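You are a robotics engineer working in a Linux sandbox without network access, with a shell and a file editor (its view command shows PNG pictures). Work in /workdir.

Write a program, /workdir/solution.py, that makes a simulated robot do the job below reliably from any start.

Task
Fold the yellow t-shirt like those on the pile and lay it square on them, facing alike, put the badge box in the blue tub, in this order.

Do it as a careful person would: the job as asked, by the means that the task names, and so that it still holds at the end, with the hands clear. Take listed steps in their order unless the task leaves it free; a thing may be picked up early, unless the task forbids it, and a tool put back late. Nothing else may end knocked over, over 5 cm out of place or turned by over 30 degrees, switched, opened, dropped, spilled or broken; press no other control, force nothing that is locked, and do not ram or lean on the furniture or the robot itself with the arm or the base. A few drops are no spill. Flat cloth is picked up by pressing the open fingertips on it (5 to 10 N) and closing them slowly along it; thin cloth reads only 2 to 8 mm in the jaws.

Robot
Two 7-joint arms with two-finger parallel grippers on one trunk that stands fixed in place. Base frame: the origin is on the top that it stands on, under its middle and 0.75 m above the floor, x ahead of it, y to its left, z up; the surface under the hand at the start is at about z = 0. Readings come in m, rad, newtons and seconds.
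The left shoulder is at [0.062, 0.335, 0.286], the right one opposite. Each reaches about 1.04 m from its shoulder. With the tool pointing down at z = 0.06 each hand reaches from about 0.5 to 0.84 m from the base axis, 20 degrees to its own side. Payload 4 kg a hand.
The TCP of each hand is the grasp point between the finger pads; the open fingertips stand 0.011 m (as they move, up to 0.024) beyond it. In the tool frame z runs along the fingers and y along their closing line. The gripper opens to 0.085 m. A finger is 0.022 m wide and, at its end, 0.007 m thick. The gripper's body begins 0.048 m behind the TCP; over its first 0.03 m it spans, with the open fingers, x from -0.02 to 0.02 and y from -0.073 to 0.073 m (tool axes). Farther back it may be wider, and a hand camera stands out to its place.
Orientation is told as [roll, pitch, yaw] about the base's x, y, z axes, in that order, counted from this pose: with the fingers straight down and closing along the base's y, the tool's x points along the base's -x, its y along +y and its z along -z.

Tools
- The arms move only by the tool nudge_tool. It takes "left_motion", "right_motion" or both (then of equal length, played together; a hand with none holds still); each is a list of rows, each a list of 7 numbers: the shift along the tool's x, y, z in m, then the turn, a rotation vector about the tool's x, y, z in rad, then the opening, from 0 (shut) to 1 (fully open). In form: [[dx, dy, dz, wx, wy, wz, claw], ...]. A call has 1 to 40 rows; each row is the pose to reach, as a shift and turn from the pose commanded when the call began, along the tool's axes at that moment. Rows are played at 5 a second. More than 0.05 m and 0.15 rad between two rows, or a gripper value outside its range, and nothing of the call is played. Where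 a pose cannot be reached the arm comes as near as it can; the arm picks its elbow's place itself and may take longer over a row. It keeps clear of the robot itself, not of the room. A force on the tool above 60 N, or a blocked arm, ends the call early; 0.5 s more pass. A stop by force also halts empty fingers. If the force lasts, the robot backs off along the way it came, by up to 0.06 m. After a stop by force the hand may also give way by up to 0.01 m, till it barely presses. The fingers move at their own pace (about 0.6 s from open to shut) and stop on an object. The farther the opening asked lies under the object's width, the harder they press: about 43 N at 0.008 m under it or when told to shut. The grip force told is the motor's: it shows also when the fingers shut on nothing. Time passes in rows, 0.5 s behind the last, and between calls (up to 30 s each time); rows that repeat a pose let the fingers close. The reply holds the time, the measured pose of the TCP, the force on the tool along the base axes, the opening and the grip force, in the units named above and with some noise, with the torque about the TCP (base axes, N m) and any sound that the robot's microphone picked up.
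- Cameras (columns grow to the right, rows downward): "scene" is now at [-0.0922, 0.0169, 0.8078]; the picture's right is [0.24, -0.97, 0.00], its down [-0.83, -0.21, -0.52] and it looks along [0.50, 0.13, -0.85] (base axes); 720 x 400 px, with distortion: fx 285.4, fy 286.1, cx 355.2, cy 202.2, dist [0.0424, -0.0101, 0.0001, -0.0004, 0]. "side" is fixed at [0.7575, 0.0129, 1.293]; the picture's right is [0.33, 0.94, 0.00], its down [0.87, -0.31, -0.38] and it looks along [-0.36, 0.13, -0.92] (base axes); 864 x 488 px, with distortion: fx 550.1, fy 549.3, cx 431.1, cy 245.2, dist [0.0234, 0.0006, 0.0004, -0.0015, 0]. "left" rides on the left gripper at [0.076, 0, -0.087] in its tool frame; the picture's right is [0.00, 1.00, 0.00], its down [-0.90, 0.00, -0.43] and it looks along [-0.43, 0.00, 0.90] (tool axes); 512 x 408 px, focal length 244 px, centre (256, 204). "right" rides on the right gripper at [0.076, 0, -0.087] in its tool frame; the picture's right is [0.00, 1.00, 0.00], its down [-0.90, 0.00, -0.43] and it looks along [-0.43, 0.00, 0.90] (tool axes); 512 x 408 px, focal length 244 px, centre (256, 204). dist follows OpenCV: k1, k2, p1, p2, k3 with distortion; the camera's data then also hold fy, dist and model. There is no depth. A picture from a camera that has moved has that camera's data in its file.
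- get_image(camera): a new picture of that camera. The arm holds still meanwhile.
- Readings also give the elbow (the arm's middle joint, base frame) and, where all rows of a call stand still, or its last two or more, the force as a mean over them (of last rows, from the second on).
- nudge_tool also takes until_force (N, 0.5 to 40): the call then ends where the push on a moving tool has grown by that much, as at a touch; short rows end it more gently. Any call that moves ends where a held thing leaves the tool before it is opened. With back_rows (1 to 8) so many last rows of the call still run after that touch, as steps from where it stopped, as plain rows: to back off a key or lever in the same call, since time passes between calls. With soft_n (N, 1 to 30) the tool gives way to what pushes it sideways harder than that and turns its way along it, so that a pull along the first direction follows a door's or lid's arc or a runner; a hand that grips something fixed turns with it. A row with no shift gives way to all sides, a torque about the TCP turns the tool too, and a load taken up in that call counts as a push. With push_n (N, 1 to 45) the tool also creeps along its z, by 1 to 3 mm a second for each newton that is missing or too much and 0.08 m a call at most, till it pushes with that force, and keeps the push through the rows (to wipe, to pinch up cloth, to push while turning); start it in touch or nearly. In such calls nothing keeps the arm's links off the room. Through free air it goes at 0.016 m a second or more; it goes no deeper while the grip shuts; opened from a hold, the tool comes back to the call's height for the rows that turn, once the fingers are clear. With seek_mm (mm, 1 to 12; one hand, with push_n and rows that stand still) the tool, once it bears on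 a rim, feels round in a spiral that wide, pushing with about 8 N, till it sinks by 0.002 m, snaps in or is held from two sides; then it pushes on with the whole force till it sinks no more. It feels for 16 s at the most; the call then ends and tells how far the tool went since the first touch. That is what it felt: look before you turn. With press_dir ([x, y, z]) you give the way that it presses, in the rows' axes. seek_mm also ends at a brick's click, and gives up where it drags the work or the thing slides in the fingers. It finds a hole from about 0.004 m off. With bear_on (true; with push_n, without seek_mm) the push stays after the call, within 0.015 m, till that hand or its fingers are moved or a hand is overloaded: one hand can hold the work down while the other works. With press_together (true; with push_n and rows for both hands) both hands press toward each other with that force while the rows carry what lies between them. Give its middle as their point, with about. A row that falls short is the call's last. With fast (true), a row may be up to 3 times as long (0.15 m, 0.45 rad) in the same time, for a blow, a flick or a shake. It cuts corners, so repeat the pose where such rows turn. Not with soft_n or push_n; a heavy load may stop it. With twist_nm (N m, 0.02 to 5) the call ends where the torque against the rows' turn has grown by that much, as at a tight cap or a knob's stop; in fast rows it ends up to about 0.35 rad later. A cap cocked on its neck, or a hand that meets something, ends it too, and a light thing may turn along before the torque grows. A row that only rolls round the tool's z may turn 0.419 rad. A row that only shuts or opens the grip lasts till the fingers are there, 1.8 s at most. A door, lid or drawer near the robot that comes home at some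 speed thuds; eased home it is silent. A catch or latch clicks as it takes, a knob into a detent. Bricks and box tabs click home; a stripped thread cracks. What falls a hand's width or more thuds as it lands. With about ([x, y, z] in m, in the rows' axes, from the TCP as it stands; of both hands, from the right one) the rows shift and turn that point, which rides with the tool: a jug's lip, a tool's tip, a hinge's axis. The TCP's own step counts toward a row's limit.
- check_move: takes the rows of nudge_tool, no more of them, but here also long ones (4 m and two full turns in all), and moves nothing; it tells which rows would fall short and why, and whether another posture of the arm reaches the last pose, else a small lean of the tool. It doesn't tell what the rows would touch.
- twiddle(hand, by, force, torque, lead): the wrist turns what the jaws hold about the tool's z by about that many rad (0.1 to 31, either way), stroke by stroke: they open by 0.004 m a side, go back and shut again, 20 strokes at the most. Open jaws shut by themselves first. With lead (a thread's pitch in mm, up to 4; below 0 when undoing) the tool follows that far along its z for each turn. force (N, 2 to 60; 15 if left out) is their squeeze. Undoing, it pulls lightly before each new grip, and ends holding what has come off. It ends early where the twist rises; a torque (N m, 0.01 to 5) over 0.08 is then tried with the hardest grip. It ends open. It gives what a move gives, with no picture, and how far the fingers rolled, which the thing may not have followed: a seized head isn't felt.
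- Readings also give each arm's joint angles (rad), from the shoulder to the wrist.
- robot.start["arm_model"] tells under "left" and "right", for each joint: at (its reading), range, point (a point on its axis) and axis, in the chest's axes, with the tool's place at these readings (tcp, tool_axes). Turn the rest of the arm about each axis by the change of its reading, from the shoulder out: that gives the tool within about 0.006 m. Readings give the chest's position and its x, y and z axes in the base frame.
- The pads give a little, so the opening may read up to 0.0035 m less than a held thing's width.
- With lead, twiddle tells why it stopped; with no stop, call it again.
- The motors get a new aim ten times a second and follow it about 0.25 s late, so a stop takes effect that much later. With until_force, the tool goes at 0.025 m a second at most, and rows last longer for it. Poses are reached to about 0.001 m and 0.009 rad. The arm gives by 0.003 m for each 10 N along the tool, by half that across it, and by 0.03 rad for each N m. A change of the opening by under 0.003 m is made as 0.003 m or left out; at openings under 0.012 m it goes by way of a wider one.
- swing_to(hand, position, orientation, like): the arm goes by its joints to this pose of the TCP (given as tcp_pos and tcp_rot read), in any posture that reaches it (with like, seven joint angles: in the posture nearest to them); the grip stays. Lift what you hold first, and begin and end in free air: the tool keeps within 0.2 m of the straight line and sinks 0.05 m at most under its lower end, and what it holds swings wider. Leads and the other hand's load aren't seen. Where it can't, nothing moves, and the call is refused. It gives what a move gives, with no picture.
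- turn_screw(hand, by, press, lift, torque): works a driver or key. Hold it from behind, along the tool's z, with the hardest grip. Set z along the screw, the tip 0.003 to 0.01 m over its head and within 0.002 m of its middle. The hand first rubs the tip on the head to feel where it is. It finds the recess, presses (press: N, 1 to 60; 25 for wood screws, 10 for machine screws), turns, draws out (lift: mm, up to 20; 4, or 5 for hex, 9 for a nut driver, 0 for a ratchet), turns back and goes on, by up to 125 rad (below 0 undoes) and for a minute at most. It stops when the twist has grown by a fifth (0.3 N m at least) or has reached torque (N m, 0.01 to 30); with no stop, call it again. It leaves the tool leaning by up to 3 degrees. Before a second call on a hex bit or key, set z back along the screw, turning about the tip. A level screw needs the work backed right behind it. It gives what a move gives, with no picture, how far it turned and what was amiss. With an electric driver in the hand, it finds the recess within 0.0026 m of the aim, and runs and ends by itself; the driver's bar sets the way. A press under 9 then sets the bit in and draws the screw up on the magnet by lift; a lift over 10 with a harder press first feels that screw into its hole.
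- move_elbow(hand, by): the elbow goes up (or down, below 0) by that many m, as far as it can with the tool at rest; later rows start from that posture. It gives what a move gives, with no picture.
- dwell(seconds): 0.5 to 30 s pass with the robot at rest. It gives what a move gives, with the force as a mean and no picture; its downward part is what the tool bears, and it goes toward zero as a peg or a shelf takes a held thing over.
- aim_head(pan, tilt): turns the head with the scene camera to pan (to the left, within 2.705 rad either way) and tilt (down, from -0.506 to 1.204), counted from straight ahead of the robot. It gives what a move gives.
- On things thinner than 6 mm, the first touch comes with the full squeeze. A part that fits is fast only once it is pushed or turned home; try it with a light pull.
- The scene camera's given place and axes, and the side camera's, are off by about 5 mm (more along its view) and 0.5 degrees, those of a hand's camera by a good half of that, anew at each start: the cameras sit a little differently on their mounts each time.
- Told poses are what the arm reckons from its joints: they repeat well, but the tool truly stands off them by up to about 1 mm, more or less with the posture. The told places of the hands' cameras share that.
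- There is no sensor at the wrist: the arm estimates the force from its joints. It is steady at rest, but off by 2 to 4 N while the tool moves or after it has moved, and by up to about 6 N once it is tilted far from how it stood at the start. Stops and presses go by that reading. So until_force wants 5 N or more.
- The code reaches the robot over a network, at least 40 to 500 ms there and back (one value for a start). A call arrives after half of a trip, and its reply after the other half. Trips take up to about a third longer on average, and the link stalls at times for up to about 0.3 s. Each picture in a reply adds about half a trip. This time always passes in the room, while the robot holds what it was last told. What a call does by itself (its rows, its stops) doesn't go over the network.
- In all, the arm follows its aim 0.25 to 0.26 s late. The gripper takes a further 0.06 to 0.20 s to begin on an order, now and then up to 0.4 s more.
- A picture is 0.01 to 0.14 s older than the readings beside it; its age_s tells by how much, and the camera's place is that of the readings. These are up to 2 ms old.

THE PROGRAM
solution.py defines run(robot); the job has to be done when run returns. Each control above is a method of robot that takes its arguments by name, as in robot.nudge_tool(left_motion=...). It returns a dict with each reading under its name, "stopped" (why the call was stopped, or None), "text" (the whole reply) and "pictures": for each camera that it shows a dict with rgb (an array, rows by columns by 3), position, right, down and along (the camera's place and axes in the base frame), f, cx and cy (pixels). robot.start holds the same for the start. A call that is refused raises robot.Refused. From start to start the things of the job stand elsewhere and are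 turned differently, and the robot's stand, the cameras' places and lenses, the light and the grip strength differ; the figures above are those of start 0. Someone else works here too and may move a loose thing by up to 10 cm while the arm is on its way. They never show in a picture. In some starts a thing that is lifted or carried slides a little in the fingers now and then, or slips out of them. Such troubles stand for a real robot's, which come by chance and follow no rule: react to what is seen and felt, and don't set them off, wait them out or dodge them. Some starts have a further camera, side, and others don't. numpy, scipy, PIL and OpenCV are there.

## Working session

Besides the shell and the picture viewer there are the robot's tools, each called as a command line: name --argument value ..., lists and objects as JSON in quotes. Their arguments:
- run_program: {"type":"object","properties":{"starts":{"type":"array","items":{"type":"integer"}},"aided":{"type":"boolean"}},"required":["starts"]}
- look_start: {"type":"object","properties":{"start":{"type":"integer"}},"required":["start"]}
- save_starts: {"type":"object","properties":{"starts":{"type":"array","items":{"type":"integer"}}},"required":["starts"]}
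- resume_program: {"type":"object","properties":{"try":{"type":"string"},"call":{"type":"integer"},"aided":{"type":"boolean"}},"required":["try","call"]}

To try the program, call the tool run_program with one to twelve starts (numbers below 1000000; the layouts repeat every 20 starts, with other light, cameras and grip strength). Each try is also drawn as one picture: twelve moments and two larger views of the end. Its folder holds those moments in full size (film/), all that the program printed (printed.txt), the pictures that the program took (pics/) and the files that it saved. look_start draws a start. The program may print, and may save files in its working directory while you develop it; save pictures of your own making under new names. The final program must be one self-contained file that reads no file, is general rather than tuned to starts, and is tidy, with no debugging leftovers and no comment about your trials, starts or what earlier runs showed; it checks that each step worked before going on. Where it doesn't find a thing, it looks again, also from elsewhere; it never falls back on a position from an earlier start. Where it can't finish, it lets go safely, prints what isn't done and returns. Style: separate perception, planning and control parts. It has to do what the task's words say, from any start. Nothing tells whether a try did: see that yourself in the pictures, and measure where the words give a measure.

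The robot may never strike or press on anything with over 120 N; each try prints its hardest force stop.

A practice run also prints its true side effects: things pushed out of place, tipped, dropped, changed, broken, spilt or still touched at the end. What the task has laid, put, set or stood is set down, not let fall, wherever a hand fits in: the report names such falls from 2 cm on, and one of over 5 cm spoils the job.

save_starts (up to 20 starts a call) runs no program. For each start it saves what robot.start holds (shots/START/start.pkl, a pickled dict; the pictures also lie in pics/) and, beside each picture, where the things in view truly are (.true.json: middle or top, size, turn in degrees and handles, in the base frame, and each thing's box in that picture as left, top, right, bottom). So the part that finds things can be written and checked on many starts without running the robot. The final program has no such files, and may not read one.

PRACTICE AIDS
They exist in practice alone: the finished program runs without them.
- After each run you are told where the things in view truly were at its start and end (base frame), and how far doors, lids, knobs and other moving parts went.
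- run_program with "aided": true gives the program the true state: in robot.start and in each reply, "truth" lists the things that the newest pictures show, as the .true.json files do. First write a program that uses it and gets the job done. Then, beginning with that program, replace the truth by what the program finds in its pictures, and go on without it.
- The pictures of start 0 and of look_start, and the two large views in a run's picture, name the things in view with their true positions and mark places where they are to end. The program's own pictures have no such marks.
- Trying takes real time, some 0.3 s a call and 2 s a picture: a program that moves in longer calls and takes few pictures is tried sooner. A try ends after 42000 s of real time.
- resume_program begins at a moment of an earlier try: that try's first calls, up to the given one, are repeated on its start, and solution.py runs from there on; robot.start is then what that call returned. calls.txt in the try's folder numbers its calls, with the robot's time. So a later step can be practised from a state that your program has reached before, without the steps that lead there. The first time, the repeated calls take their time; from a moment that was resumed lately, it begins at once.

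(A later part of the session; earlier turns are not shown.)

run_program --starts '[29,30,32,33,34,35,36,37,41,42,44,47]' --aided true

```text
start 29: the program ran to its end; ended at 304 s after 158 calls; force stops 0; side effects: none; picture: runs/018_start29/film.png
truly, at the start (base frame, m): yellow t-shirt middle [0.404, -0.114, 0.05], its own corners (two of the hem, then the upper outer ends) [[0.368, -0.214, 0.006], [0.384, -0.182, 0.006], [0.449, -0.209, 0.035], [0.436, -0.208, 0.008]], the middle of its top edge [0.423, -0.054, 0.083], 12% lying open; badge box middle [0.657, 0.537, 0.019], turned -82.0 degrees; fair tub top [0.649, 0.695, 0.004], turned 94.0 degrees; shirt basket middle [0.41, -0.111, 0.03], turned 93.0 degrees; helper tray middle [0.657, 0.537, 0.005], turned -86.0 degrees; folded yellow t-shirt middle [0.376, 0.732, 0.035], turned 91.0 degrees; folded yellow t-shirt middle [0.37, 0.728, 0.015], turned 89.0 degrees
truly, at the end (base frame, m): yellow t-shirt middle [0.398, 0.735, 0.056], its own corners (two of the hem, then the upper outer ends) [[0.254, 0.677, 0.047], [0.263, 0.781, 0.047], [0.341, 0.697, 0.046], [0.343, 0.766, 0.053]], the middle of its top edge [0.21, 0.737, 0.047], 31% lying open; badge box middle [0.648, 0.694, 0.019], turned -89.0 degrees; fair tub top [0.649, 0.695, 0.004], turned 94.0 degrees; shirt basket middle [0.406, -0.107, 0.03], turned 90.0 degrees
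The badge box is in the tub, and the shirt is on the pile.

start 30: the program ran to its end; ended at 516 s after 224 calls; force stops 1, the hardest at 60 N; side effects: helper tray was pushed out of place; shirt basket was pushed out of place; fair tee is still touched; picture: runs/018_start30/film.png
truly, at the start (base frame, m): yellow t-shirt middle [0.395, -0.095, 0.05], its own corners (two of the hem, then the upper outer ends) [[0.361, -0.195, 0.006], [0.376, -0.163, 0.006], [0.442, -0.189, 0.035], [0.428, -0.188, 0.008]], the middle of its top edge [0.413, -0.034, 0.083], 12% lying open; badge box middle [0.631, 0.458, 0.019], turned 125.0 degrees; fair tub top [0.665, 0.683, 0.004], turned 90.0 degrees; helper tray middle [0.631, 0.458, 0.005], turned 121.0 degrees; shirt basket middle [0.401, -0.091, 0.03], turned 94.0 degrees; folded yellow t-shirt middle [0.376, 0.732, 0.035], turned 91.0 degrees; folded yellow t-shirt middle [0.37, 0.728, 0.015], turned 89.0 degrees; shirt board middle [0.377, 0.73, 0.003], turned 90.0 degrees; yellow plug middle [0.147, 0.425, 0.012], turned -91.0 degrees; blue tub middle [0.665, 0.683, 0.018], turned 90.0 degrees; blue plug middle [0.113, 0.455, 0.011], turned -178.0 degrees
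truly, at the end (base frame, m): yellow t-shirt middle [0.689, 0.136, 0.41], its own corners (two of the hem, then the upper outer ends) [[0.685, 0.252, 0.454], [0.701, 0.532, 0.55], [0.695, 0.28, 0.099], [0.686, -0.241, 0.563]], the middle of its top edge [0.699, -0.072, 0.243], 22% lying open; badge box middle [0.661, 0.527, 0.019], turned 126.0 degrees; fair tub top [0.665, 0.683, 0.004], turned 90.0 degrees
Trying again: the shirt does not lie square.
Trying again: an arm did not get to its place.

start 32: the program ran to its end; ended at 356 s after 162 calls; force stops 0; side effects: none; picture: runs/018_start32/film.png
truly, at the start (base frame, m): yellow t-shirt middle [0.403, -0.105, 0.05], its own corners (two of the hem, then the upper outer ends) [[0.356, -0.2, 0.006], [0.375, -0.17, 0.006], [0.437, -0.204, 0.035], [0.424, -0.202, 0.008]], the middle of its top edge [0.428, -0.047, 0.083], 12% lying open; badge box middle [0.669, 0.47, 0.019], turned -57.0 degrees; fair tub top [0.647, 0.7, 0.004], turned 90.0 degrees; shirt basket middle [0.409, -0.102, 0.03], turned 87.0 degrees; helper tray middle [0.669, 0.47, 0.005], turned -61.0 degrees; folded yellow t-shirt middle [0.376, 0.732, 0.035], turned 91.0 degrees
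truly, at the end (base frame, m): yellow t-shirt middle [0.398, 0.747, 0.058], its own corners (two of the hem, then the upper outer ends) [[0.271, 0.652, 0.05], [0.291, 0.756, 0.049], [0.317, 0.716, 0.047], [0.342, 0.774, 0.056]], the middle of its top edge [0.211, 0.751, 0.047], 30% lying open; badge box middle [0.65, 0.696, 0.019], turned 88.0 degrees; fair tub top [0.647, 0.7, 0.004], turned 90.0 degrees; shirt basket middle [0.411, -0.102, 0.03], turned 90.0 degrees
Trying again: an arm did not get to its place.
The badge box is in the tub, and the shirt is on the pile.

start 33: the program ran to its end; ended at 482 s after 246 calls; force stops 0; side effects: shirt basket was pushed out of place; fair tee is still touched; picture: runs/018_start33/film.png
truly, at the start (base frame, m): yellow t-shirt middle [0.41, -0.108, 0.05], its own corners (two of the hem, then the upper outer ends) [[0.358, -0.2, 0.006], [0.378, -0.171, 0.006], [0.438, -0.209, 0.035], [0.425, -0.206, 0.008]], the middle of its top edge [0.438, -0.052, 0.083], 12% lying open; badge box middle [0.646, 0.547, 0.019], turned 75.0 degrees; fair tub top [0.645, 0.703, 0.004], turned 91.0 degrees; shirt basket middle [0.416, -0.105, 0.03], turned 84.0 degrees; folded yellow t-shirt middle [0.376, 0.732, 0.035], turned 91.0 degrees; folded yellow t-shirt middle [0.37, 0.728, 0.015], turned 89.0 degrees; yellow plug middle [0.147, 0.425, 0.012], turned -91.0 degrees; shirt board middle [0.377, 0.73, 0.003], turned 90.0 degrees; blue plug middle [0.113, 0.455, 0.011], turned -178.0 degrees
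truly, at the end (base frame, m): yellow t-shirt middle [0.331, 0.13, 0.011], its own corners (two of the hem, then the upper outer ends) [[0.558, 0.262, 0.008], [0.241, 0.55, 0.061], [0.586, 0.22, 0.006], [0.268, -0.237, 0.002]], the middle of its top edge [0.405, -0.109, 0.002], 54% lying open; badge box middle [0.646, 0.547, 0.019], turned 75.0 degrees; fair tub top [0.645, 0.703, 0.004], turned 91.0 degrees; yellow plug middle [0.147, 0.425, 0.012], turned -91.0 degrees; blue plug middle [0.113, 0.455, 0.011], turned -178.0 degrees; yellow lead middle [0.147, 0.635, 0.007]; grey plug middle [0.079, 0.435, 0.011], turned -178.0 degrees; blue lead middle [0.113, 0.665, 0.007]; green plug middle [0.045, 0.47, 0.011], turned -21.0 degrees; grey lead middle [0.079, 0.645, 0.007]; lead tray middle [0.062, 0.655, 0.005], turned 90.0 degrees; shirt basket middle [0.422, -0.364, 0.03], turned 90.0 degrees; white plug middle [0.011, 0.42, 0.012], turned -78.0 degrees; green lead middle [0.045, 0.68, 0.007]; white lead middle [0.011, 0.63, 0.007]; folded yellow t-shirt middle [0.379, 0.729, 0.035], turned 91.0 degrees
Trying again: the shirt does not lie square.
Trying again: the shirt does not lie square.

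start 34: the program ran to its end; ended at 327 s after 165 calls; force stops 0; side effects: none; picture: runs/018_start34/film.png
truly, at the start (base frame, m): yellow t-shirt middle [0.386, -0.144, 0.05], its own corners (two of the hem, then the upper outer ends) [[0.344, -0.241, 0.006], [0.362, -0.21, 0.006], [0.426, -0.241, 0.035], [0.412, -0.239, 0.008]], the middle of its top edge [0.408, -0.085, 0.083], 13% lying open; badge box middle [0.653, 0.483, 0.019], turned -83.0 degrees; fair tub top [0.655, 0.689, 0.004], turned 85.0 degrees; shirt basket middle [0.392, -0.14, 0.03], turned 90.0 degrees
truly, at the end (base frame, m): yellow t-shirt middle [0.398, 0.749, 0.056], its own corners (two of the hem, then the upper outer ends) [[0.271, 0.644, 0.05], [0.289, 0.766, 0.056], [0.328, 0.721, 0.046], [0.337, 0.763, 0.058]], the middle of its top edge [0.2, 0.744, 0.047], 32% lying open; badge box middle [0.658, 0.689, 0.019], turned -95.0 degrees; fair tub top [0.655, 0.689, 0.004], turned 85.0 degrees; shirt basket middle [0.395, -0.138, 0.03], turned 90.0 degrees
The badge box is in the tub, and the shirt is on the pile.

start 35: the program ran to its end; ended at 338 s after 163 calls; force stops 0; side effects: none; picture: runs/018_start35/film.png
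truly, at the start (base frame, m): yellow t-shirt middle [0.389, -0.115, 0.05], its own corners (two of the hem, then the upper outer ends) [[0.346, -0.211, 0.006], [0.364, -0.181, 0.006], [0.428, -0.212, 0.035], [0.414, -0.21, 0.008]], the middle of its top edge [0.412, -0.056, 0.083], 12% lying open; badge box middle [0.657, 0.534, 0.019], turned -2.0 degrees; fair tub top [0.656, 0.684, 0.004], turned 83.0 degrees; shirt basket middle [0.395, -0.111, 0.03], turned 89.0 degrees; helper tray middle [0.657, 0.534, 0.005], turned -6.0 degrees
truly, at the end (base frame, m): yellow t-shirt middle [0.41, 0.722, 0.058], its own corners (two of the hem, then the upper outer ends) [[0.266, 0.659, 0.047], [0.283, 0.752, 0.047], [0.349, 0.71, 0.048], [0.358, 0.745, 0.071]], the middle of its top edge [0.224, 0.738, 0.047], 28% lying open; badge box middle [0.655, 0.687, 0.019], turned 81.0 degrees; fair tub top [0.656, 0.684, 0.004], turned 83.0 degrees; shirt basket middle [0.395, -0.111, 0.03], turned 90.0 degrees
The badge box is in the tub, and the shirt is on the pile.

start 36: the program ran to its end; ended at 468 s after 259 calls; force stops 0; side effects: shirt basket was pushed out of place; fair tee is still touched; picture: runs/018_start36/film.png
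truly, at the start (base frame, m): yellow t-shirt middle [0.392, -0.091, 0.05], its own corners (two of the hem, then the upper outer ends) [[0.349, -0.188, 0.006], [0.367, -0.157, 0.006], [0.43, -0.188, 0.035], [0.417, -0.187, 0.008]], the middle of its top edge [0.415, -0.032, 0.083], 12% lying open; badge box middle [0.657, 0.514, 0.019], turned -84.0 degrees; fair tub top [0.662, 0.7, 0.004], turned 87.0 degrees; folded yellow t-shirt middle [0.376, 0.732, 0.035], turned 91.0 degrees; shirt basket middle [0.398, -0.087, 0.03], turned 89.0 degrees; folded yellow t-shirt middle [0.37, 0.728, 0.015], turned 89.0 degrees; shirt board middle [0.377, 0.73, 0.003], turned 90.0 degrees; blue tub middle [0.662, 0.7, 0.018], turned 87.0 degrees; helper tray middle [0.657, 0.514, 0.005], turned -88.0 degrees; yellow lead middle [0.147, 0.635, 0.007]; blue lead middle [0.113, 0.665, 0.007]; yellow plug middle [0.147, 0.425, 0.012], turned -91.0 degrees
truly, at the end (base frame, m): yellow t-shirt middle [0.611, -0.063, 0.791], its own corners (two of the hem, then the upper outer ends) [[0.71, -0.038, 0.549], [0.587, -0.08, 0.46], [0.612, -0.09, 0.632], [0.658, -0.084, 0.871]], the middle of its top edge [0.619, -0.071, 0.931], 8% lying open; badge box middle [0.657, 0.514, 0.019], turned -84.0 degrees; fair tub top [0.662, 0.7, 0.004], turned 87.0 degrees
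Trying again: the shirt does not lie square.
Trying again: an arm did not get to its place.
Trying again: the shirt does not lie square.

start 37: the program ran to its end; ended at 519 s after 254 calls; force stops 0; side effects: helper tray was pushed out of place; shirt basket was pushed out of place; fair tee is still touched; picture: runs/018_start37/film.png
truly, at the start (base frame, m): yellow t-shirt middle [0.402, -0.142, 0.05], its own corners (two of the hem, then the upper outer ends) [[0.361, -0.239, 0.006], [0.378, -0.208, 0.006], [0.442, -0.238, 0.035], [0.428, -0.237, 0.008]], the middle of its top edge [0.423, -0.082, 0.083], 12% lying open; badge box middle [0.643, 0.468, 0.019], turned -149.0 degrees; fair tub top [0.656, 0.7, 0.004], turned 94.0 degrees; shirt basket middle [0.408, -0.138, 0.03], turned 90.0 degrees; helper tray middle [0.643, 0.468, 0.005], turned -153.0 degrees
truly, at the end (base frame, m): yellow t-shirt middle [0.345, 0.128, 0.012], its own corners (two of the hem, then the upper outer ends) [[0.546, 0.402, 0.002], [0.23, 0.537, 0.019], [0.239, -0.013, 0.009], [0.477, -0.131, 0.001]], the middle of its top edge [0.263, -0.169, 0.004], 49% lying open; badge box middle [0.662, 0.545, 0.019], turned -145.0 degrees; fair tub top [0.656, 0.7, 0.004], turned 94.0 degrees; yellow plug middle [0.147, 0.425, 0.012], turned -91.0 degrees; blue plug middle [0.113, 0.455, 0.011], turned -178.0 degrees; yellow lead middle [0.147, 0.635, 0.007]; grey plug middle [0.079, 0.435, 0.011], turned -178.0 degrees; blue lead middle [0.113, 0.665, 0.007]; green plug middle [0.045, 0.47, 0.011], turned -21.0 degrees; grey lead middle [0.079, 0.645, 0.007]; lead tray middle [0.062, 0.655, 0.005], turned 90.0 degrees; shirt basket middle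 [0.408, -0.364, 0.03], turned 90.0 degrees; white plug middle [0.011, 0.42, 0.012], turned -78.0 degrees; green lead middle [0.045, 0.68, 0.007]; white lead middle [0.011, 0.63, 0.007]; folded yellow t-shirt middle [0.376, 0.727, 0.035], turned 92.0 degrees
Trying again: the shirt does not lie square.

start 41: the program ran to its end; ended at 313 s after 162 calls; force stops 0; side effects: none; picture: runs/018_start41/film.png
truly, at the start (base frame, m): yellow t-shirt middle [0.404, -0.097, 0.05], its own corners (two of the hem, then the upper outer ends) [[0.369, -0.196, 0.006], [0.384, -0.164, 0.006], [0.45, -0.191, 0.035], [0.436, -0.19, 0.008]], the middle of its top edge [0.423, -0.036, 0.083], 12% lying open; badge box middle [0.652, 0.503, 0.019], turned 80.0 degrees; fair tub top [0.647, 0.7, 0.004], turned 90.0 degrees; shirt basket middle [0.41, -0.093, 0.03], turned 94.0 degrees; folded yellow t-shirt middle [0.376, 0.732, 0.035], turned 91.0 degrees; yellow plug middle [0.147, 0.425, 0.012], turned -91.0 degrees; folded yellow t-shirt middle [0.37, 0.728, 0.015], turned 89.0 degrees; shirt board middle [0.377, 0.73, 0.003], turned 90.0 degrees; blue plug middle [0.113, 0.455, 0.011], turned -178.0 degrees; helper tray middle [0.652, 0.503, 0.005], turned 76.0 degrees; yellow lead middle [0.147, 0.635, 0.007]
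truly, at the end (base frame, m): yellow t-shirt middle [0.405, 0.747, 0.057], its own corners (two of the hem, then the upper outer ends) [[0.259, 0.668, 0.047], [0.283, 0.764, 0.047], [0.352, 0.734, 0.046], [0.345, 0.77, 0.056]], the middle of its top edge [0.217, 0.75, 0.047], 30% lying open; badge box middle [0.651, 0.7, 0.019], turned 90.0 degrees; fair tub top [0.647, 0.7, 0.004], turned 90.0 degrees; shirt basket middle [0.41, -0.095, 0.03], turned 90.0 degrees
The badge box is in the tub, and the shirt is on the pile.

start 42: the program ran to its end; ended at 323 s after 160 calls; force stops 0; side effects: none; picture: runs/018_start42/film.png
truly, at the start (base frame, m): yellow t-shirt middle [0.404, -0.115, 0.05], its own corners (two of the hem, then the upper outer ends) [[0.373, -0.215, 0.006], [0.387, -0.183, 0.006], [0.453, -0.207, 0.035], [0.44, -0.207, 0.008]], the middle of its top edge [0.421, -0.054, 0.083], 12% lying open; badge box middle [0.677, 0.514, 0.019], turned -174.0 degrees; fair tub top [0.647, 0.695, 0.004], turned 93.0 degrees; shirt basket middle [0.41, -0.111, 0.03], turned 96.0 degrees; helper tray middle [0.677, 0.514, 0.005], turned -178.0 degrees; folded yellow t-shirt middle [0.376, 0.732, 0.035], turned 91.0 degrees; folded yellow t-shirt middle [0.37, 0.728, 0.015], turned 89.0 degrees; yellow plug middle [0.147, 0.425, 0.012], turned -91.0 degrees; shirt board middle [0.377, 0.73, 0.003], turned 90.0 degrees
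truly, at the end (base frame, m): yellow t-shirt middle [0.402, 0.736, 0.058], its own corners (two of the hem, then the upper outer ends) [[0.261, 0.665, 0.047], [0.267, 0.775, 0.047], [0.34, 0.706, 0.046], [0.348, 0.763, 0.067]], the middle of its top edge [0.221, 0.738, 0.047], 29% lying open; badge box middle [0.647, 0.69, 0.019], turned -88.0 degrees; fair tub top [0.647, 0.695, 0.004], turned 93.0 degrees; shirt basket middle [0.405, -0.109, 0.03], turned 90.0 degrees
The badge box is in the tub, and the shirt is on the pile.

start 44: the program ran to its end; ended at 325 s after 172 calls; force stops 0; side effects: none; picture: runs/018_start44/film.png
truly, at the start (base frame, m): yellow t-shirt middle [0.409, -0.108, 0.05], its own corners (two of the hem, then the upper outer ends) [[0.365, -0.204, 0.006], [0.383, -0.174, 0.006], [0.446, -0.206, 0.035], [0.432, -0.205, 0.008]], the middle of its top edge [0.433, -0.05, 0.083], 13% lying open; badge box middle [0.661, 0.517, 0.019], turned 67.0 degrees; fair tub top [0.647, 0.7, 0.004], turned 90.0 degrees; shirt basket middle [0.415, -0.105, 0.03], turned 88.0 degrees; helper tray middle [0.661, 0.517, 0.005], turned 63.0 degrees; folded yellow t-shirt middle [0.377, 0.726, 0.035], turned 92.0 degrees; folded yellow t-shirt middle [0.371, 0.721, 0.015], turned 89.0 degrees; shirt board middle [0.378, 0.724, 0.003], turned 91.0 degrees; blue tub middle [0.647, 0.7, 0.018], turned 90.0 degrees
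truly, at the end (base frame, m): yellow t-shirt middle [0.4, 0.727, 0.058], its own corners (two of the hem, then the upper outer ends) [[0.275, 0.645, 0.047], [0.277, 0.718, 0.05], [0.333, 0.695, 0.046], [0.358, 0.744, 0.065]], the middle of its top edge [0.215, 0.74, 0.047], 30% lying open; badge box middle [0.648, 0.701, 0.019], turned 88.0 degrees; fair tub top [0.647, 0.7, 0.004], turned 90.0 degrees; shirt basket middle [0.418, -0.105, 0.03], turned 90.0 degrees
The badge box is in the tub, and the shirt is on the pile.

start 47: the program ran to its end; ended at 350 s after 194 calls; force stops 0; side effects: none; picture: runs/018_start47/film.png
truly, at the start (base frame, m): yellow t-shirt middle [0.404, -0.125, 0.05], its own corners (two of the hem, then the upper outer ends) [[0.358, -0.22, 0.006], [0.377, -0.19, 0.006], [0.439, -0.223, 0.035], [0.426, -0.221, 0.008]], the middle of its top edge [0.429, -0.067, 0.083], 12% lying open; badge box middle [0.653, 0.451, 0.019], turned 50.0 degrees; fair tub top [0.66, 0.702, 0.004], turned 94.0 degrees; shirt basket middle [0.41, -0.121, 0.03], turned 87.0 degrees
truly, at the end (base frame, m): yellow t-shirt middle [0.4, 0.729, 0.057], its own corners (two of the hem, then the upper outer ends) [[0.278, 0.669, 0.054], [0.27, 0.766, 0.055], [0.334, 0.697, 0.046], [0.353, 0.757, 0.053]], the middle of its top edge [0.208, 0.717, 0.047], 31% lying open; badge box middle [0.658, 0.705, 0.019], turned 94.0 degrees; fair tub top [0.66, 0.702, 0.004], turned 94.0 degrees; shirt basket middle [0.408, -0.116, 0.03], turned 90.0 degrees; helper tray middle [0.644, 0.463, 0.005], turned 51.0 degrees
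The badge box is in the tub, and the shirt is on the pile.
```

```bash
cd /workdir; cp -r runs/018_* keep/; for d in keep/018_*; do echo == $d; grep -E "PRINT|SQUARE|HALVED|next_step|find_neck|find_hem|TROUBLE|Traceback|^END|stretch None|_grip|STOP " $d/log.txt | grep -v "STOP .*force stop" | cut -c1-330 | grep -v "until_force"; done
```

```text
== keep/018_start29
> [27] t=50.6 next_step
> [62] t=109.5 next_step
  find_neck 9.0000 P([ 0.556 -0.039] 55) area 0.217
< [77] t=141.0 find_hem P([0.019 0.079] -91)
> [87] t=166.3 next_step
  HALVED True [-0.007 -0.001] angle -1.6 cover 1.0 neckline 0.011
  SQUARE [121] offset [-0.01   0.004] angle 0.9 edges [[-0.003, 0.002, 0.008], [0.004, 0.012, 0.016], [-0.001, 0.003, 0.013]] strays [0.008 0.016 0.015 0.006] rise [0.018 0.026 0.032] True {'corners': [[0.562, 0.531, 0.071], [0.222, 0.551, 0.054], [0.24, 0.251, 0.065], [0.554, 0.261, 0.071]], 'neck': [0.21, 0.402, 0.047], 'top_z
PRINT The badge box is in the tub, and the shirt is on the pile.
END 303.6 Sat Jan  2 03:57:59 2027
== keep/018_start30
> [39] t=81.1 next_step
> [64] t=139.4 next_step
  find_neck 9.0000 P([ 0.518 -0.058] 52) area 0.208
< [79] t=176.8 find_hem P([0.017 0.068] -89)
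> [91] t=209.3 next_step
  HALVED True [-0.005  0.007] angle -2.9 cover 1.0 neckline 0.007
  SQUARE [123] offset [-0.007 -0.004] angle 2.4 edges [[-0.001, 0.003, 0.007], [0.001, 0.007, 0.011], [-0.024, -0.0, 0.004]] strays [0.007 0.013 0.01  0.006] rise [0.023 0.033 0.045] False {'corners': [[0.538, 0.546, 0.07], [0.241, 0.552, 0.062], [0.243, 0.264, 0.063], [0.566, 0.279, 0.072]], 'neck': [0.223, 0.418, 0.048], 'top_
PRINT Trying again: the shirt does not lie square.
< [125] t=276.6 collar_grip (right,[[0.27  0.322]
   [136] nudge_tool 23 {'fast': True} t=315.9 dt=3.6 real=53 04:11 STOP stopped in row 14 (left hand): the force on the tool passed its limit at 60 N (the readings are from after the stop); the commanded pose is now the me
< [136] t=315.9 slide_board TROUBLE an arm did not get to its place
< [136] t=315.9 hang_up TROUBLE an arm did not get to its place
< [136] t=315.9 lay_doubled TROUBLE an arm did not get to its place
< [136] t=315.9 shake_out TROUBLE an arm did not get to its place
< [136] t=315.9 check_on_pile TROUBLE an arm did not get to its place
PRINT Trying again: an arm did not get to its place.
> [142] t=331.1 next_step
> [196] t=454.4 next_step
  HALVED False [-0.099  0.1  ] angle 18.9 cover 0.844 neckline 0.047
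  find_neck 9.0000 None area 0.180
< [202] t=463.7 sleeve_grip None
< [202] t=463.7 collar_grip (right,[[ 0.464 -0.077]
END 515.9 Sat Jan  2 04:52:32 2027
== keep/018_start32
> [27] t=60.2 next_step
> [54] t=123.0 next_step
  find_neck 9.0000 P([ 0.517 -0.067] 52) area 0.207
< [69] t=159.6 find_hem P([0.025 0.069] -91)
> [81] t=186.4 next_step
  HALVED True [0.001 0.003] angle -0.5 cover 1.0 neckline 0.008
  SQUARE [113] offset [-0.014 -0.004] angle 3.0 edges [[-0.017, -0.006, -0.0], [0.004, 0.018, 0.022], [-0.004, 0.0, 0.012]] strays [0.006 0.022 0.012 0.006] rise [0.027 0.035 0.047] True {'corners': [[0.561, 0.53, 0.082], [0.214, 0.542, 0.061], [0.237, 0.268, 0.066], [0.56, 0.277, 0.066]], 'neck': [0.211, 0.42, 0.047], 'top_z': 
   [141] nudge_tool 12 {'fast': True} t=322.7 dt=2.3 real=4 04:03 STOP stopped in row 8 (left hand): the held thing left the tool; the commanded pose is now the measured one
PRINT Trying again: an arm did not get to its place.
PRINT The badge box is in the tub, and the shirt is on the pile.
END 354.7 Sat Jan  2 04:03:52 2027
== keep/018_start33
> [27] t=49.8 next_step
> [58] t=100.0 next_step
  find_neck 9.0000 P([ 0.518 -0.065] 50) area 0.204
< [73] t=130.8 find_hem P([0.007 0.08 ] -91)
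> [85] t=157.7 next_step
  HALVED True [-0.012 -0.006] angle -2.0 cover 1.0 neckline 0.009
  SQUARE [117] offset [-0.014  0.007] angle 1.7 edges [[-0.002, 0.001, 0.005], [0.015, 0.019, 0.021], [0.001, 0.003, 0.007]] strays [0.007 0.021 0.009 0.006] rise [0.022 0.026 0.044] False {'corners': [[0.55, 0.571, 0.068], [0.226, 0.566, 0.053], [0.257, 0.269, 0.052], [0.567, 0.281, 0.063]], 'neck': [0.225, 0.416, 0.047], 'top_
PRINT Trying again: the shirt does not lie square.
< [119] t=214.2 collar_grip (right,[[0.255 0.333]
> [155] t=291.0 next_step
  find_neck 9.0000 P([ 0.541 -0.075] 51) area 0.221
< [170] t=322.5 find_hem P([0.021 0.071] -91)
> [182] t=350.4 next_step
  HALVED True [-0.006  0.003] angle -1.2 cover 1.0 neckline 0.008
  SQUARE [214] offset [-0.013  0.008] angle 0.0 edges [[-0.001, 0.003, 0.005], [0.008, 0.021, 0.023], [0.011, 0.013, 0.017]] strays [0.007 0.023 0.017 0.006] rise [0.018 0.028 0.044] False {'corners': [[0.566, 0.535, 0.08], [0.236, 0.571, 0.046], [0.257, 0.268, 0.065], [0.578, 0.282, 0.068]], 'neck': [0.227, 0.422, 0.047], 'top_
PRINT Trying again: the shirt does not lie square.
< [216] t=406.7 collar_grip (right,[[0.256 0.339]
END 481.5 Sat Jan  2 04:52:05 2027
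== keep/018_start34
> [27] t=50.7 next_step
> [54] t=105.6 next_step
  find_neck 9.0000 None area 0.193
< [66] t=127.6 stretch None
> [67] t=127.6 next_step
  find_neck 9.0000 P([ 0.564 -0.074] 48) area 0.215
< [82] t=160.7 find_hem P([0.026 0.061] -90)
> [94] t=183.8 next_step
  HALVED True [ 0.002 -0.003] angle 0.6 cover 1.0 neckline 0.009
  SQUARE [128] offset [-0.015 -0.007] angle 4.7 edges [[-0.008, -0.004, -0.0], [0.014, 0.018, 0.022], [0.001, 0.007, 0.011]] strays [0.006 0.022 0.011 0.006] rise [0.03  0.038 0.048] True {'corners': [[0.555, 0.567, 0.076], [0.206, 0.559, 0.054], [0.242, 0.258, 0.05], [0.565, 0.282, 0.063]], 'neck': [0.201, 0.416, 0.047], 'top_z
PRINT The badge box is in the tub, and the shirt is on the pile.
END 326.2 Sat Jan  2 04:03:08 2027
== keep/018_start35
> [27] t=51.0 next_step
> [52] t=104.4 next_step
  find_neck 9.0000 None area 0.192
< [64] t=127.3 stretch None
> [65] t=127.3 next_step
  find_neck 9.0000 P([ 0.564 -0.078] 48) area 0.212
< [80] t=165.9 find_hem P([0.02  0.056] -92)
> [92] t=194.9 next_step
  HALVED True [-0.013 -0.009] angle -2.3 cover 1.0 neckline 0.01
  SQUARE [126] offset [-0.011 -0.002] angle 2.8 edges [[-0.003, 0.002, 0.006], [-0.002, 0.002, 0.006], [-0.02, -0.008, 0.0]] strays [0.01  0.006 0.008 0.006] rise [0.017 0.027 0.033] True {'corners': [[0.55, 0.537, 0.084], [0.225, 0.525, 0.055], [0.262, 0.25, 0.067], [0.564, 0.267, 0.069]], 'neck': [0.214, 0.406, 0.047], 'top_z'
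PRINT The badge box is in the tub, and the shirt is on the pile.
END 337.5 Sat Jan  2 04:08:16 2027
== keep/018_start36
> [27] t=48.8 next_step
> [58] t=104.1 next_step
  find_neck 9.0000 None area 0.136
< [62] t=106.3 end_grips ((right,([ 0.232 -0.216]),91.109),(left,([0.218 0.517]),91.109))
> [94] t=164.9 next_step
  find_neck 9.0000 P([ 0.464 -0.134] 42) area 0.197
< [98] t=167.2 sleeve_grip None
< [98] t=167.2 collar_grip (right,[[ 0.503 -0.023]
> [129] t=222.4 next_step
  find_neck 9.0000 None area 0.196
< [141] t=248.2 stretch None
> [142] t=248.2 next_step
  find_neck 9.0000 P([ 0.556 -0.086] 46) area 0.213
< [157] t=278.7 find_hem P([0.022 0.049] -89)
> [167] t=298.0 next_step
  HALVED True [-0.007  0.006] angle -2.7 cover 1.0 neckline 0.009
  SQUARE [201] offset [-0.019  0.004] angle 1.1 edges [[-0.009, -0.005, -0.002], [0.016, 0.023, 0.029], [0.004, 0.006, 0.014]] strays [0.006 0.029 0.014 0.006] rise [0.031 0.037 0.041] False {'corners': [[0.543, 0.582, 0.046], [0.228, 0.562, 0.065], [0.259, 0.26, 0.044], [0.576, 0.28, 0.071]], 'neck': [0.22, 0.435, 0.047], 'top_
PRINT Trying again: the shirt does not lie square.
< [203] t=368.8 collar_grip (right,[[0.245 0.337]
   [209] nudge_tool 23 {'fast': True} t=386.0 dt=3.0 real=52 04:39 STOP stopped in row 11 (right hand): the held thing left the tool; the commanded pose is now the measured one
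< [209] t=386.0 hang_up TROUBLE an arm did not get to its place
< [209] t=386.0 lay_doubled TROUBLE an arm did not get to its place
< [209] t=386.0 shake_out TROUBLE an arm did not get to its place
< [209] t=386.0 check_on_pile TROUBLE an arm did not get to its place
PRINT Trying again: an arm did not get to its place.
> [212] t=387.7 next_step
PRINT Trying again: the shirt does not lie square.
< [243] t=428.6 collar_grip (right,[[0.24  0.321]
END 467.9 Sat Jan  2 04:51:14 2027
== keep/018_start37
> [49] t=82.8 next_step
> [74] t=136.3 next_step
  find_neck 9.0000 None area 0.201
< [86] t=159.0 stretch None
> [87] t=159.0 next_step
  find_neck 9.0000 None area 0.194
< [99] t=191.4 stretch None
> [100] t=191.4 next_step
  find_neck 9.0000 None area 0.194
< [104] t=195.1 end_grips ((right,([ 0.235 -0.21 ]),90.067),(left,([0.234 0.518]),90.067))
> [140] t=268.5 next_step
  find_neck 9.0000 None area 0.192
< [152] t=295.4 stretch None
> [153] t=295.4 next_step
  find_neck 9.0000 P([ 0.559 -0.09 ] 47) area 0.211
< [168] t=329.7 find_hem P([0.023 0.081] -91)
> [180] t=356.6 next_step
  HALVED True [-0.008  0.007] angle -1.4 cover 1.0 neckline 0.016
  SQUARE [214] offset [-0.011 -0.004] angle 3.3 edges [[-0.01, -0.004, -0.002], [0.014, 0.018, 0.022], [-0.013, 0.006, 0.008]] strays [0.006 0.022 0.01  0.006] rise [0.033 0.047 0.057] False {'corners': [[0.515, 0.572, 0.063], [0.218, 0.558, 0.046], [0.242, 0.278, 0.06], [0.571, 0.293, 0.074]], 'neck': [0.199, 0.426, 0.047], 'to
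PRINT Trying again: the shirt does not lie square.
< [216] t=430.6 collar_grip (right,[[0.241 0.332]
> [248] t=507.8 next_step
  find_neck 9.0000 None area 0.172
END 518.9 Sat Jan  2 04:51:38 2027
== keep/018_start41
> [27] t=52.3 next_step
> [64] t=109.8 next_step
  find_neck 9.0000 P([ 0.566 -0.003] 57) area 0.219
< [79] t=142.1 find_hem P([0.013 0.08 ] -92)
> [91] t=169.4 next_step
  HALVED True [-0.001  0.002] angle -1.3 cover 1.0 neckline 0.009
  SQUARE [125] offset [-0.013  0.001] angle 2.2 edges [[-0.004, -0.0, 0.002], [0.01, 0.014, 0.018], [0.004, 0.008, 0.01]] strays [0.006 0.018 0.012 0.006] rise [0.023 0.031 0.051] True {'corners': [[0.546, 0.557, 0.085], [0.22, 0.554, 0.055], [0.249, 0.261, 0.054], [0.566, 0.27, 0.069]], 'neck': [0.216, 0.418, 0.047], 'top_z': 0
PRINT The badge box is in the tub, and the shirt is on the pile.
END 312.0 Sat Jan  2 04:01:09 2027
== keep/018_start42
> [27] t=54.5 next_step
> [62] t=115.7 next_step
  find_neck 9.0000 P([ 0.546 -0.048] 53) area 0.221
< [77] t=150.2 find_hem P([0.023 0.087] -90)
> [89] t=178.8 next_step
  HALVED True [-0.008 -0.005] angle -1.2 cover 1.0 neckline 0.006
  SQUARE [123] offset [-0.008  0.006] angle 0.6 edges [[-0.004, 0.0, 0.004], [-0.016, 0.002, 0.006], [-0.001, 0.001, 0.009]] strays [0.006 0.012 0.011 0.006] rise [0.025 0.031 0.037] True {'corners': [[0.564, 0.52, 0.064], [0.235, 0.545, 0.058], [0.247, 0.248, 0.059], [0.558, 0.258, 0.073]], 'neck': [0.221, 0.399, 0.047], 'top_z
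PRINT The badge box is in the tub, and the shirt is on the pile.
END 322.2 Sat Jan  2 04:05:56 2027
== keep/018_start44
> [27] t=48.5 next_step
> [60] t=104.1 next_step
  find_neck 9.0000 None area 0.209
< [75] t=132.8 stretch None
> [76] t=132.8 next_step
  find_neck 9.0000 P([ 0.567 -0.07 ] 49) area 0.255
< [91] t=165.3 find_hem P([0.026 0.066] -88)
> [101] t=190.2 next_step
  HALVED True [-0.     0.008] angle -1.4 cover 1.0 neckline 0.012
  SQUARE [135] offset [-0.015 -0.004] angle 3.6 edges [[-0.0, 0.004, 0.008], [-0.004, 0.006, 0.008], [0.005, 0.007, 0.013]] strays [0.01  0.008 0.017 0.006] rise [0.022 0.028 0.034] True {'corners': [[0.566, 0.532, 0.076], [0.214, 0.538, 0.06], [0.252, 0.257, 0.055], [0.567, 0.276, 0.073]], 'neck': [0.216, 0.421, 0.047], 'top_z'
PRINT The badge box is in the tub, and the shirt is on the pile.
END 324.4 Sat Jan  2 04:06:47 2027
== keep/018_start47
> [39] t=63.5 next_step
> [66] t=114.9 next_step
  find_neck 9.0000 None area 0.212
< [81] t=141.4 stretch None
> [82] t=141.4 next_step
  find_neck 9.0000 P([ 0.556 -0.071] 49) area 0.209
< [97] t=173.1 find_hem P([0.026 0.068] -90)
> [109] t=198.8 next_step
  HALVED True [-0.007  0.001] angle -2.1 cover 1.0 neckline 0.011
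  SQUARE [143] offset [-0.001 -0.008] angle 3.8 edges [[-0.003, 0.001, 0.005], [0.003, 0.005, 0.007], [-0.008, -0.004, 0.0]] strays [0.006 0.007 0.006 0.006] rise [0.029 0.037 0.049] True {'corners': [[0.547, 0.541, 0.078], [0.212, 0.531, 0.058], [0.24, 0.245, 0.057], [0.568, 0.263, 0.069]], 'neck': [0.209, 0.387, 0.047], 'top_z
PRINT The badge box is in the tub, and the shirt is on the pile.
END 349.4 Sat Jan  2 04:06:17 2027
```

```bash
cd /workdir/dev; cat an15.py an16.py; python3 an15.py 018 29 30 32 33 34 35 36 37 41 42 44 47; python3 an16.py 018 29 30 32 33 34 35 36 37 41 42 44 47
```

```text
"""an15.py RUN lanes : rectified side views of each lay"""
from real import *
run=sys.argv[1]; ims=[];labels=[]
for lane in map(int,sys.argv[2].split(',')):
    T=Try(run,lane)
    for l in [l for l in T.log if 'LAID' in l]:
        n=int(re.search(r'\[(\d+)\]',l)[1]); pile=T.pile(n); c=collar_place(pile)
        g=grid((-0.21,-0.06),(0.19,0.44),0.0011); v=T.view(n,'side'); im=v.sample(at_height(c.world(g),0.062))
        y=is_yellow(im); im=np.clip((im/np.median(im[y],0)*(200,160,40)-(200,160,40))*1.8+(200,160,40),0,255).astype(np.uint8)[...,::-1].copy()
        b=np.rint((np.array([(-pile.size[1]/2,0),(pile.size[1]/2,pile.size[0])])-(-.21,-.06))/.0011).astype(int)
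        cv2.rectangle(im,tuple(map(int,b[0,::-1])),tuple(map(int,b[1,::-1])),(255,0,0))
        t=T.truth(n)
        for p in t['corners']+[t['neck']]: q=(c.local(p)-(-.21,-.06))/.0011; cv2.circle(im,(int(q[1]),int(q[0])),3,(0,0,255),-1)
        ims.append(im); labels.append(f"{lane} "+' '.join(l.split(']')[1].split()[:3])+f" top {t['top_z']}")
mont.montage(ims,4,470,labels=labels)
"""true corners of the laid shirt against the true pile; v from the pile's middle (+-0.186), u (+-0.143)"""
from real import *
run=sys.argv[1]
for lane in map(int,sys.argv[2].split(',')):
    T=Try(run,lane)
    for n in T.marks(r'SQUARE \['):
        tr=[t for d in T.calls if d['n']<=n for t in d['r'].get('truth') or [] if t['name']=='folded yellow t-shirt']
        top=[t for t in tr if t['centre'][2]>.03][-1]
        P=Place(*top['centre'][:2],top['yaw']-180); pile=T.pile(n)
        print(lane,'true pile',top['centre'],top['yaw'],'seen',pile.origin,pile.angle,pile.size)
        t=T.truth(n); q=np.array(t['corners']+[t['neck'],t['centre']]); print('   corners,neck,centre (u,v,z)',np.c_[P.local(q),q[:,2]].round(3).tolist(),t['top_z'])
29 true pile [0.375, 0.403, 0.035] 91.0 seen [0.377 0.398] 1.0 [0.361 0.284 0.044]
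   corners,neck,centre (u,v,z) [[-0.125, 0.189, 0.071], [-0.151, -0.15, 0.054], [0.15, -0.138, 0.065], [0.145, 0.176, 0.071], [-0.002, -0.165, 0.047], [0.001, 0.022, 0.057]] 0.082
```

View /workdir/sim/v.png

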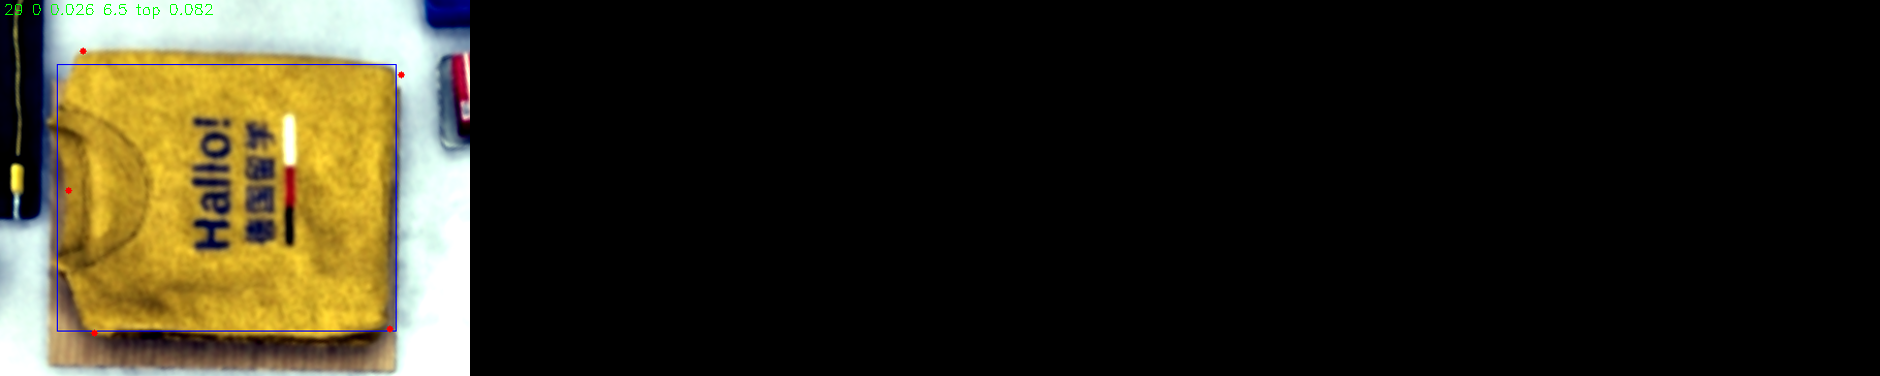

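```bash
cd /workdir/dev; L=29,30,32,33,34,35,36,37,41,42,44,47; python3 an15.py 018 $L; python3 an16.py 018 $L
```

```text
29 true pile [0.375, 0.403, 0.035] 91.0 seen [0.377 0.398] 1.0 [0.361 0.284 0.044]
   corners,neck,centre (u,v,z) [[-0.125, 0.189, 0.071], [-0.151, -0.15, 0.054], [0.15, -0.138, 0.065], [0.145, 0.176, 0.071], [-0.002, -0.165, 0.047], [0.001, 0.022, 0.057]] 0.082
30 true pile [0.375, 0.413, 0.035] 92.0 seen [0.379 0.413] 1.0 [0.362 0.286 0.045]
   corners,neck,centre (u,v,z) [[-0.127, 0.168, 0.07], [-0.144, -0.129, 0.062], [0.144, -0.137, 0.063], [0.141, 0.186, 0.072], [-0.01, -0.152, 0.048], [-0.0, 0.023, 0.059]] 0.101
32 true pile [0.375, 0.408, 0.035] 92.0 seen [0.38  0.409] 2.0 [0.366 0.288 0.043]
   corners,neck,centre (u,v,z) [[-0.115, 0.19, 0.082], [-0.14, -0.156, 0.061], [0.135, -0.143, 0.066], [0.137, 0.18, 0.066], [-0.018, -0.163, 0.047], [-0.01, 0.022, 0.058]] 0.096
33 true pile [0.377, 0.414, 0.035] 92.0 seen [0.385 0.418] 2.0 [0.363 0.285 0.044]
   corners,neck,centre (u,v,z) [[-0.151, 0.178, 0.068], [-0.157, -0.146, 0.053], [0.141, -0.125, 0.052], [0.14, 0.185, 0.063], [-0.007, -0.152, 0.047], [-0.008, 0.029, 0.057]] 0.095
33 true pile [0.379, 0.416, 0.035] 92.0 seen [0.387 0.42 ] 2.0 [0.363 0.285 0.044]
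   corners,neck,centre (u,v,z) [[-0.112, 0.191, 0.08], [-0.16, -0.138, 0.046], [0.144, -0.127, 0.065], [0.141, 0.194, 0.068], [-0.011, -0.152, 0.047], [-0.006, 0.033, 0.056]] 0.094
34 true pile [0.376, 0.414, 0.035] 92.0 seen [0.377 0.415] 2.0 [0.371 0.293 0.044]
   corners,neck,centre (u,v,z) [[-0.147, 0.184, 0.076], [-0.151, -0.165, 0.054], [0.151, -0.139, 0.05], [0.139, 0.184, 0.063], [-0.008, -0.175, 0.047], [-0.008, 0.02, 0.057]] 0.089
35 true pile [0.384, 0.405, 0.035] 94.0 seen [0.384 0.402] 4.0 [0.358 0.284 0.045]
   corners,neck,centre (u,v,z) [[-0.12, 0.175, 0.084], [-0.131, -0.15, 0.055], [0.146, -0.133, 0.067], [0.15, 0.17, 0.069], [-0.013, -0.17, 0.047], [0.004, 0.016, 0.058]] 0.096
36 true pile [0.38, 0.411, 0.035] 92.0 seen [0.382 0.415] 1.0 [0.368 0.291 0.043]
   corners,neck,centre (u,v,z) [[-0.165, 0.169, 0.046], [-0.156, -0.147, 0.065], [0.147, -0.126, 0.044], [0.138, 0.191, 0.071], [-0.03, -0.159, 0.047], [-0.015, 0.029, 0.057]] 0.081
37 true pile [0.377, 0.42, 0.035] 92.0 seen [0.381 0.422] 0.0 [0.366 0.288 0.045]
   corners,neck,centre (u,v,z) [[-0.147, 0.143, 0.063], [-0.143, -0.154, 0.046], [0.137, -0.14, 0.06], [0.134, 0.189, 0.074], [-0.012, -0.178, 0.047], [-0.004, 0.017, 0.059]] 0.099
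41 true pile [0.375, 0.41, 0.035] 91.0 seen [0.376 0.411] 0.0 [0.364 0.288 0.045]
   corners,neck,centre (u,v,z) [[-0.144, 0.174, 0.085], [-0.147, -0.152, 0.055], [0.147, -0.129, 0.054], [0.143, 0.189, 0.069], [-0.011, -0.159, 0.047], [-0.007, 0.028, 0.057]] 0.1
42 true pile [0.375, 0.399, 0.035] 91.0 seen [0.382 0.396] 1.0 [0.363 0.287 0.043]
   corners,neck,centre (u,v,z) [[-0.118, 0.191, 0.064], [-0.148, -0.137, 0.058], [0.149, -0.131, 0.059], [0.144, 0.181, 0.073], [-0.003, -0.154, 0.047], [-0.001, 0.025, 0.058]] 0.086
44 true pile [0.377, 0.409, 0.035] 92.0 seen [0.382 0.407] 1.0 [0.361 0.285 0.044]
   corners,neck,centre (u,v,z) [[-0.116, 0.193, 0.076], [-0.135, -0.158, 0.06], [0.148, -0.13, 0.055], [0.14, 0.185, 0.073], [-0.018, -0.16, 0.047], [-0.001, 0.022, 0.058]] 0.084
47 true pile [0.378, 0.401, 0.035] 92.0 seen [0.382 0.396] 1.0 [0.366 0.29  0.043]
   corners,neck,centre (u,v,z) [[-0.134, 0.174, 0.078], [-0.136, -0.161, 0.058], [0.151, -0.143, 0.057], [0.145, 0.185, 0.069], [0.008, -0.169, 0.047], [0.001, 0.02, 0.057]] 0.094
```

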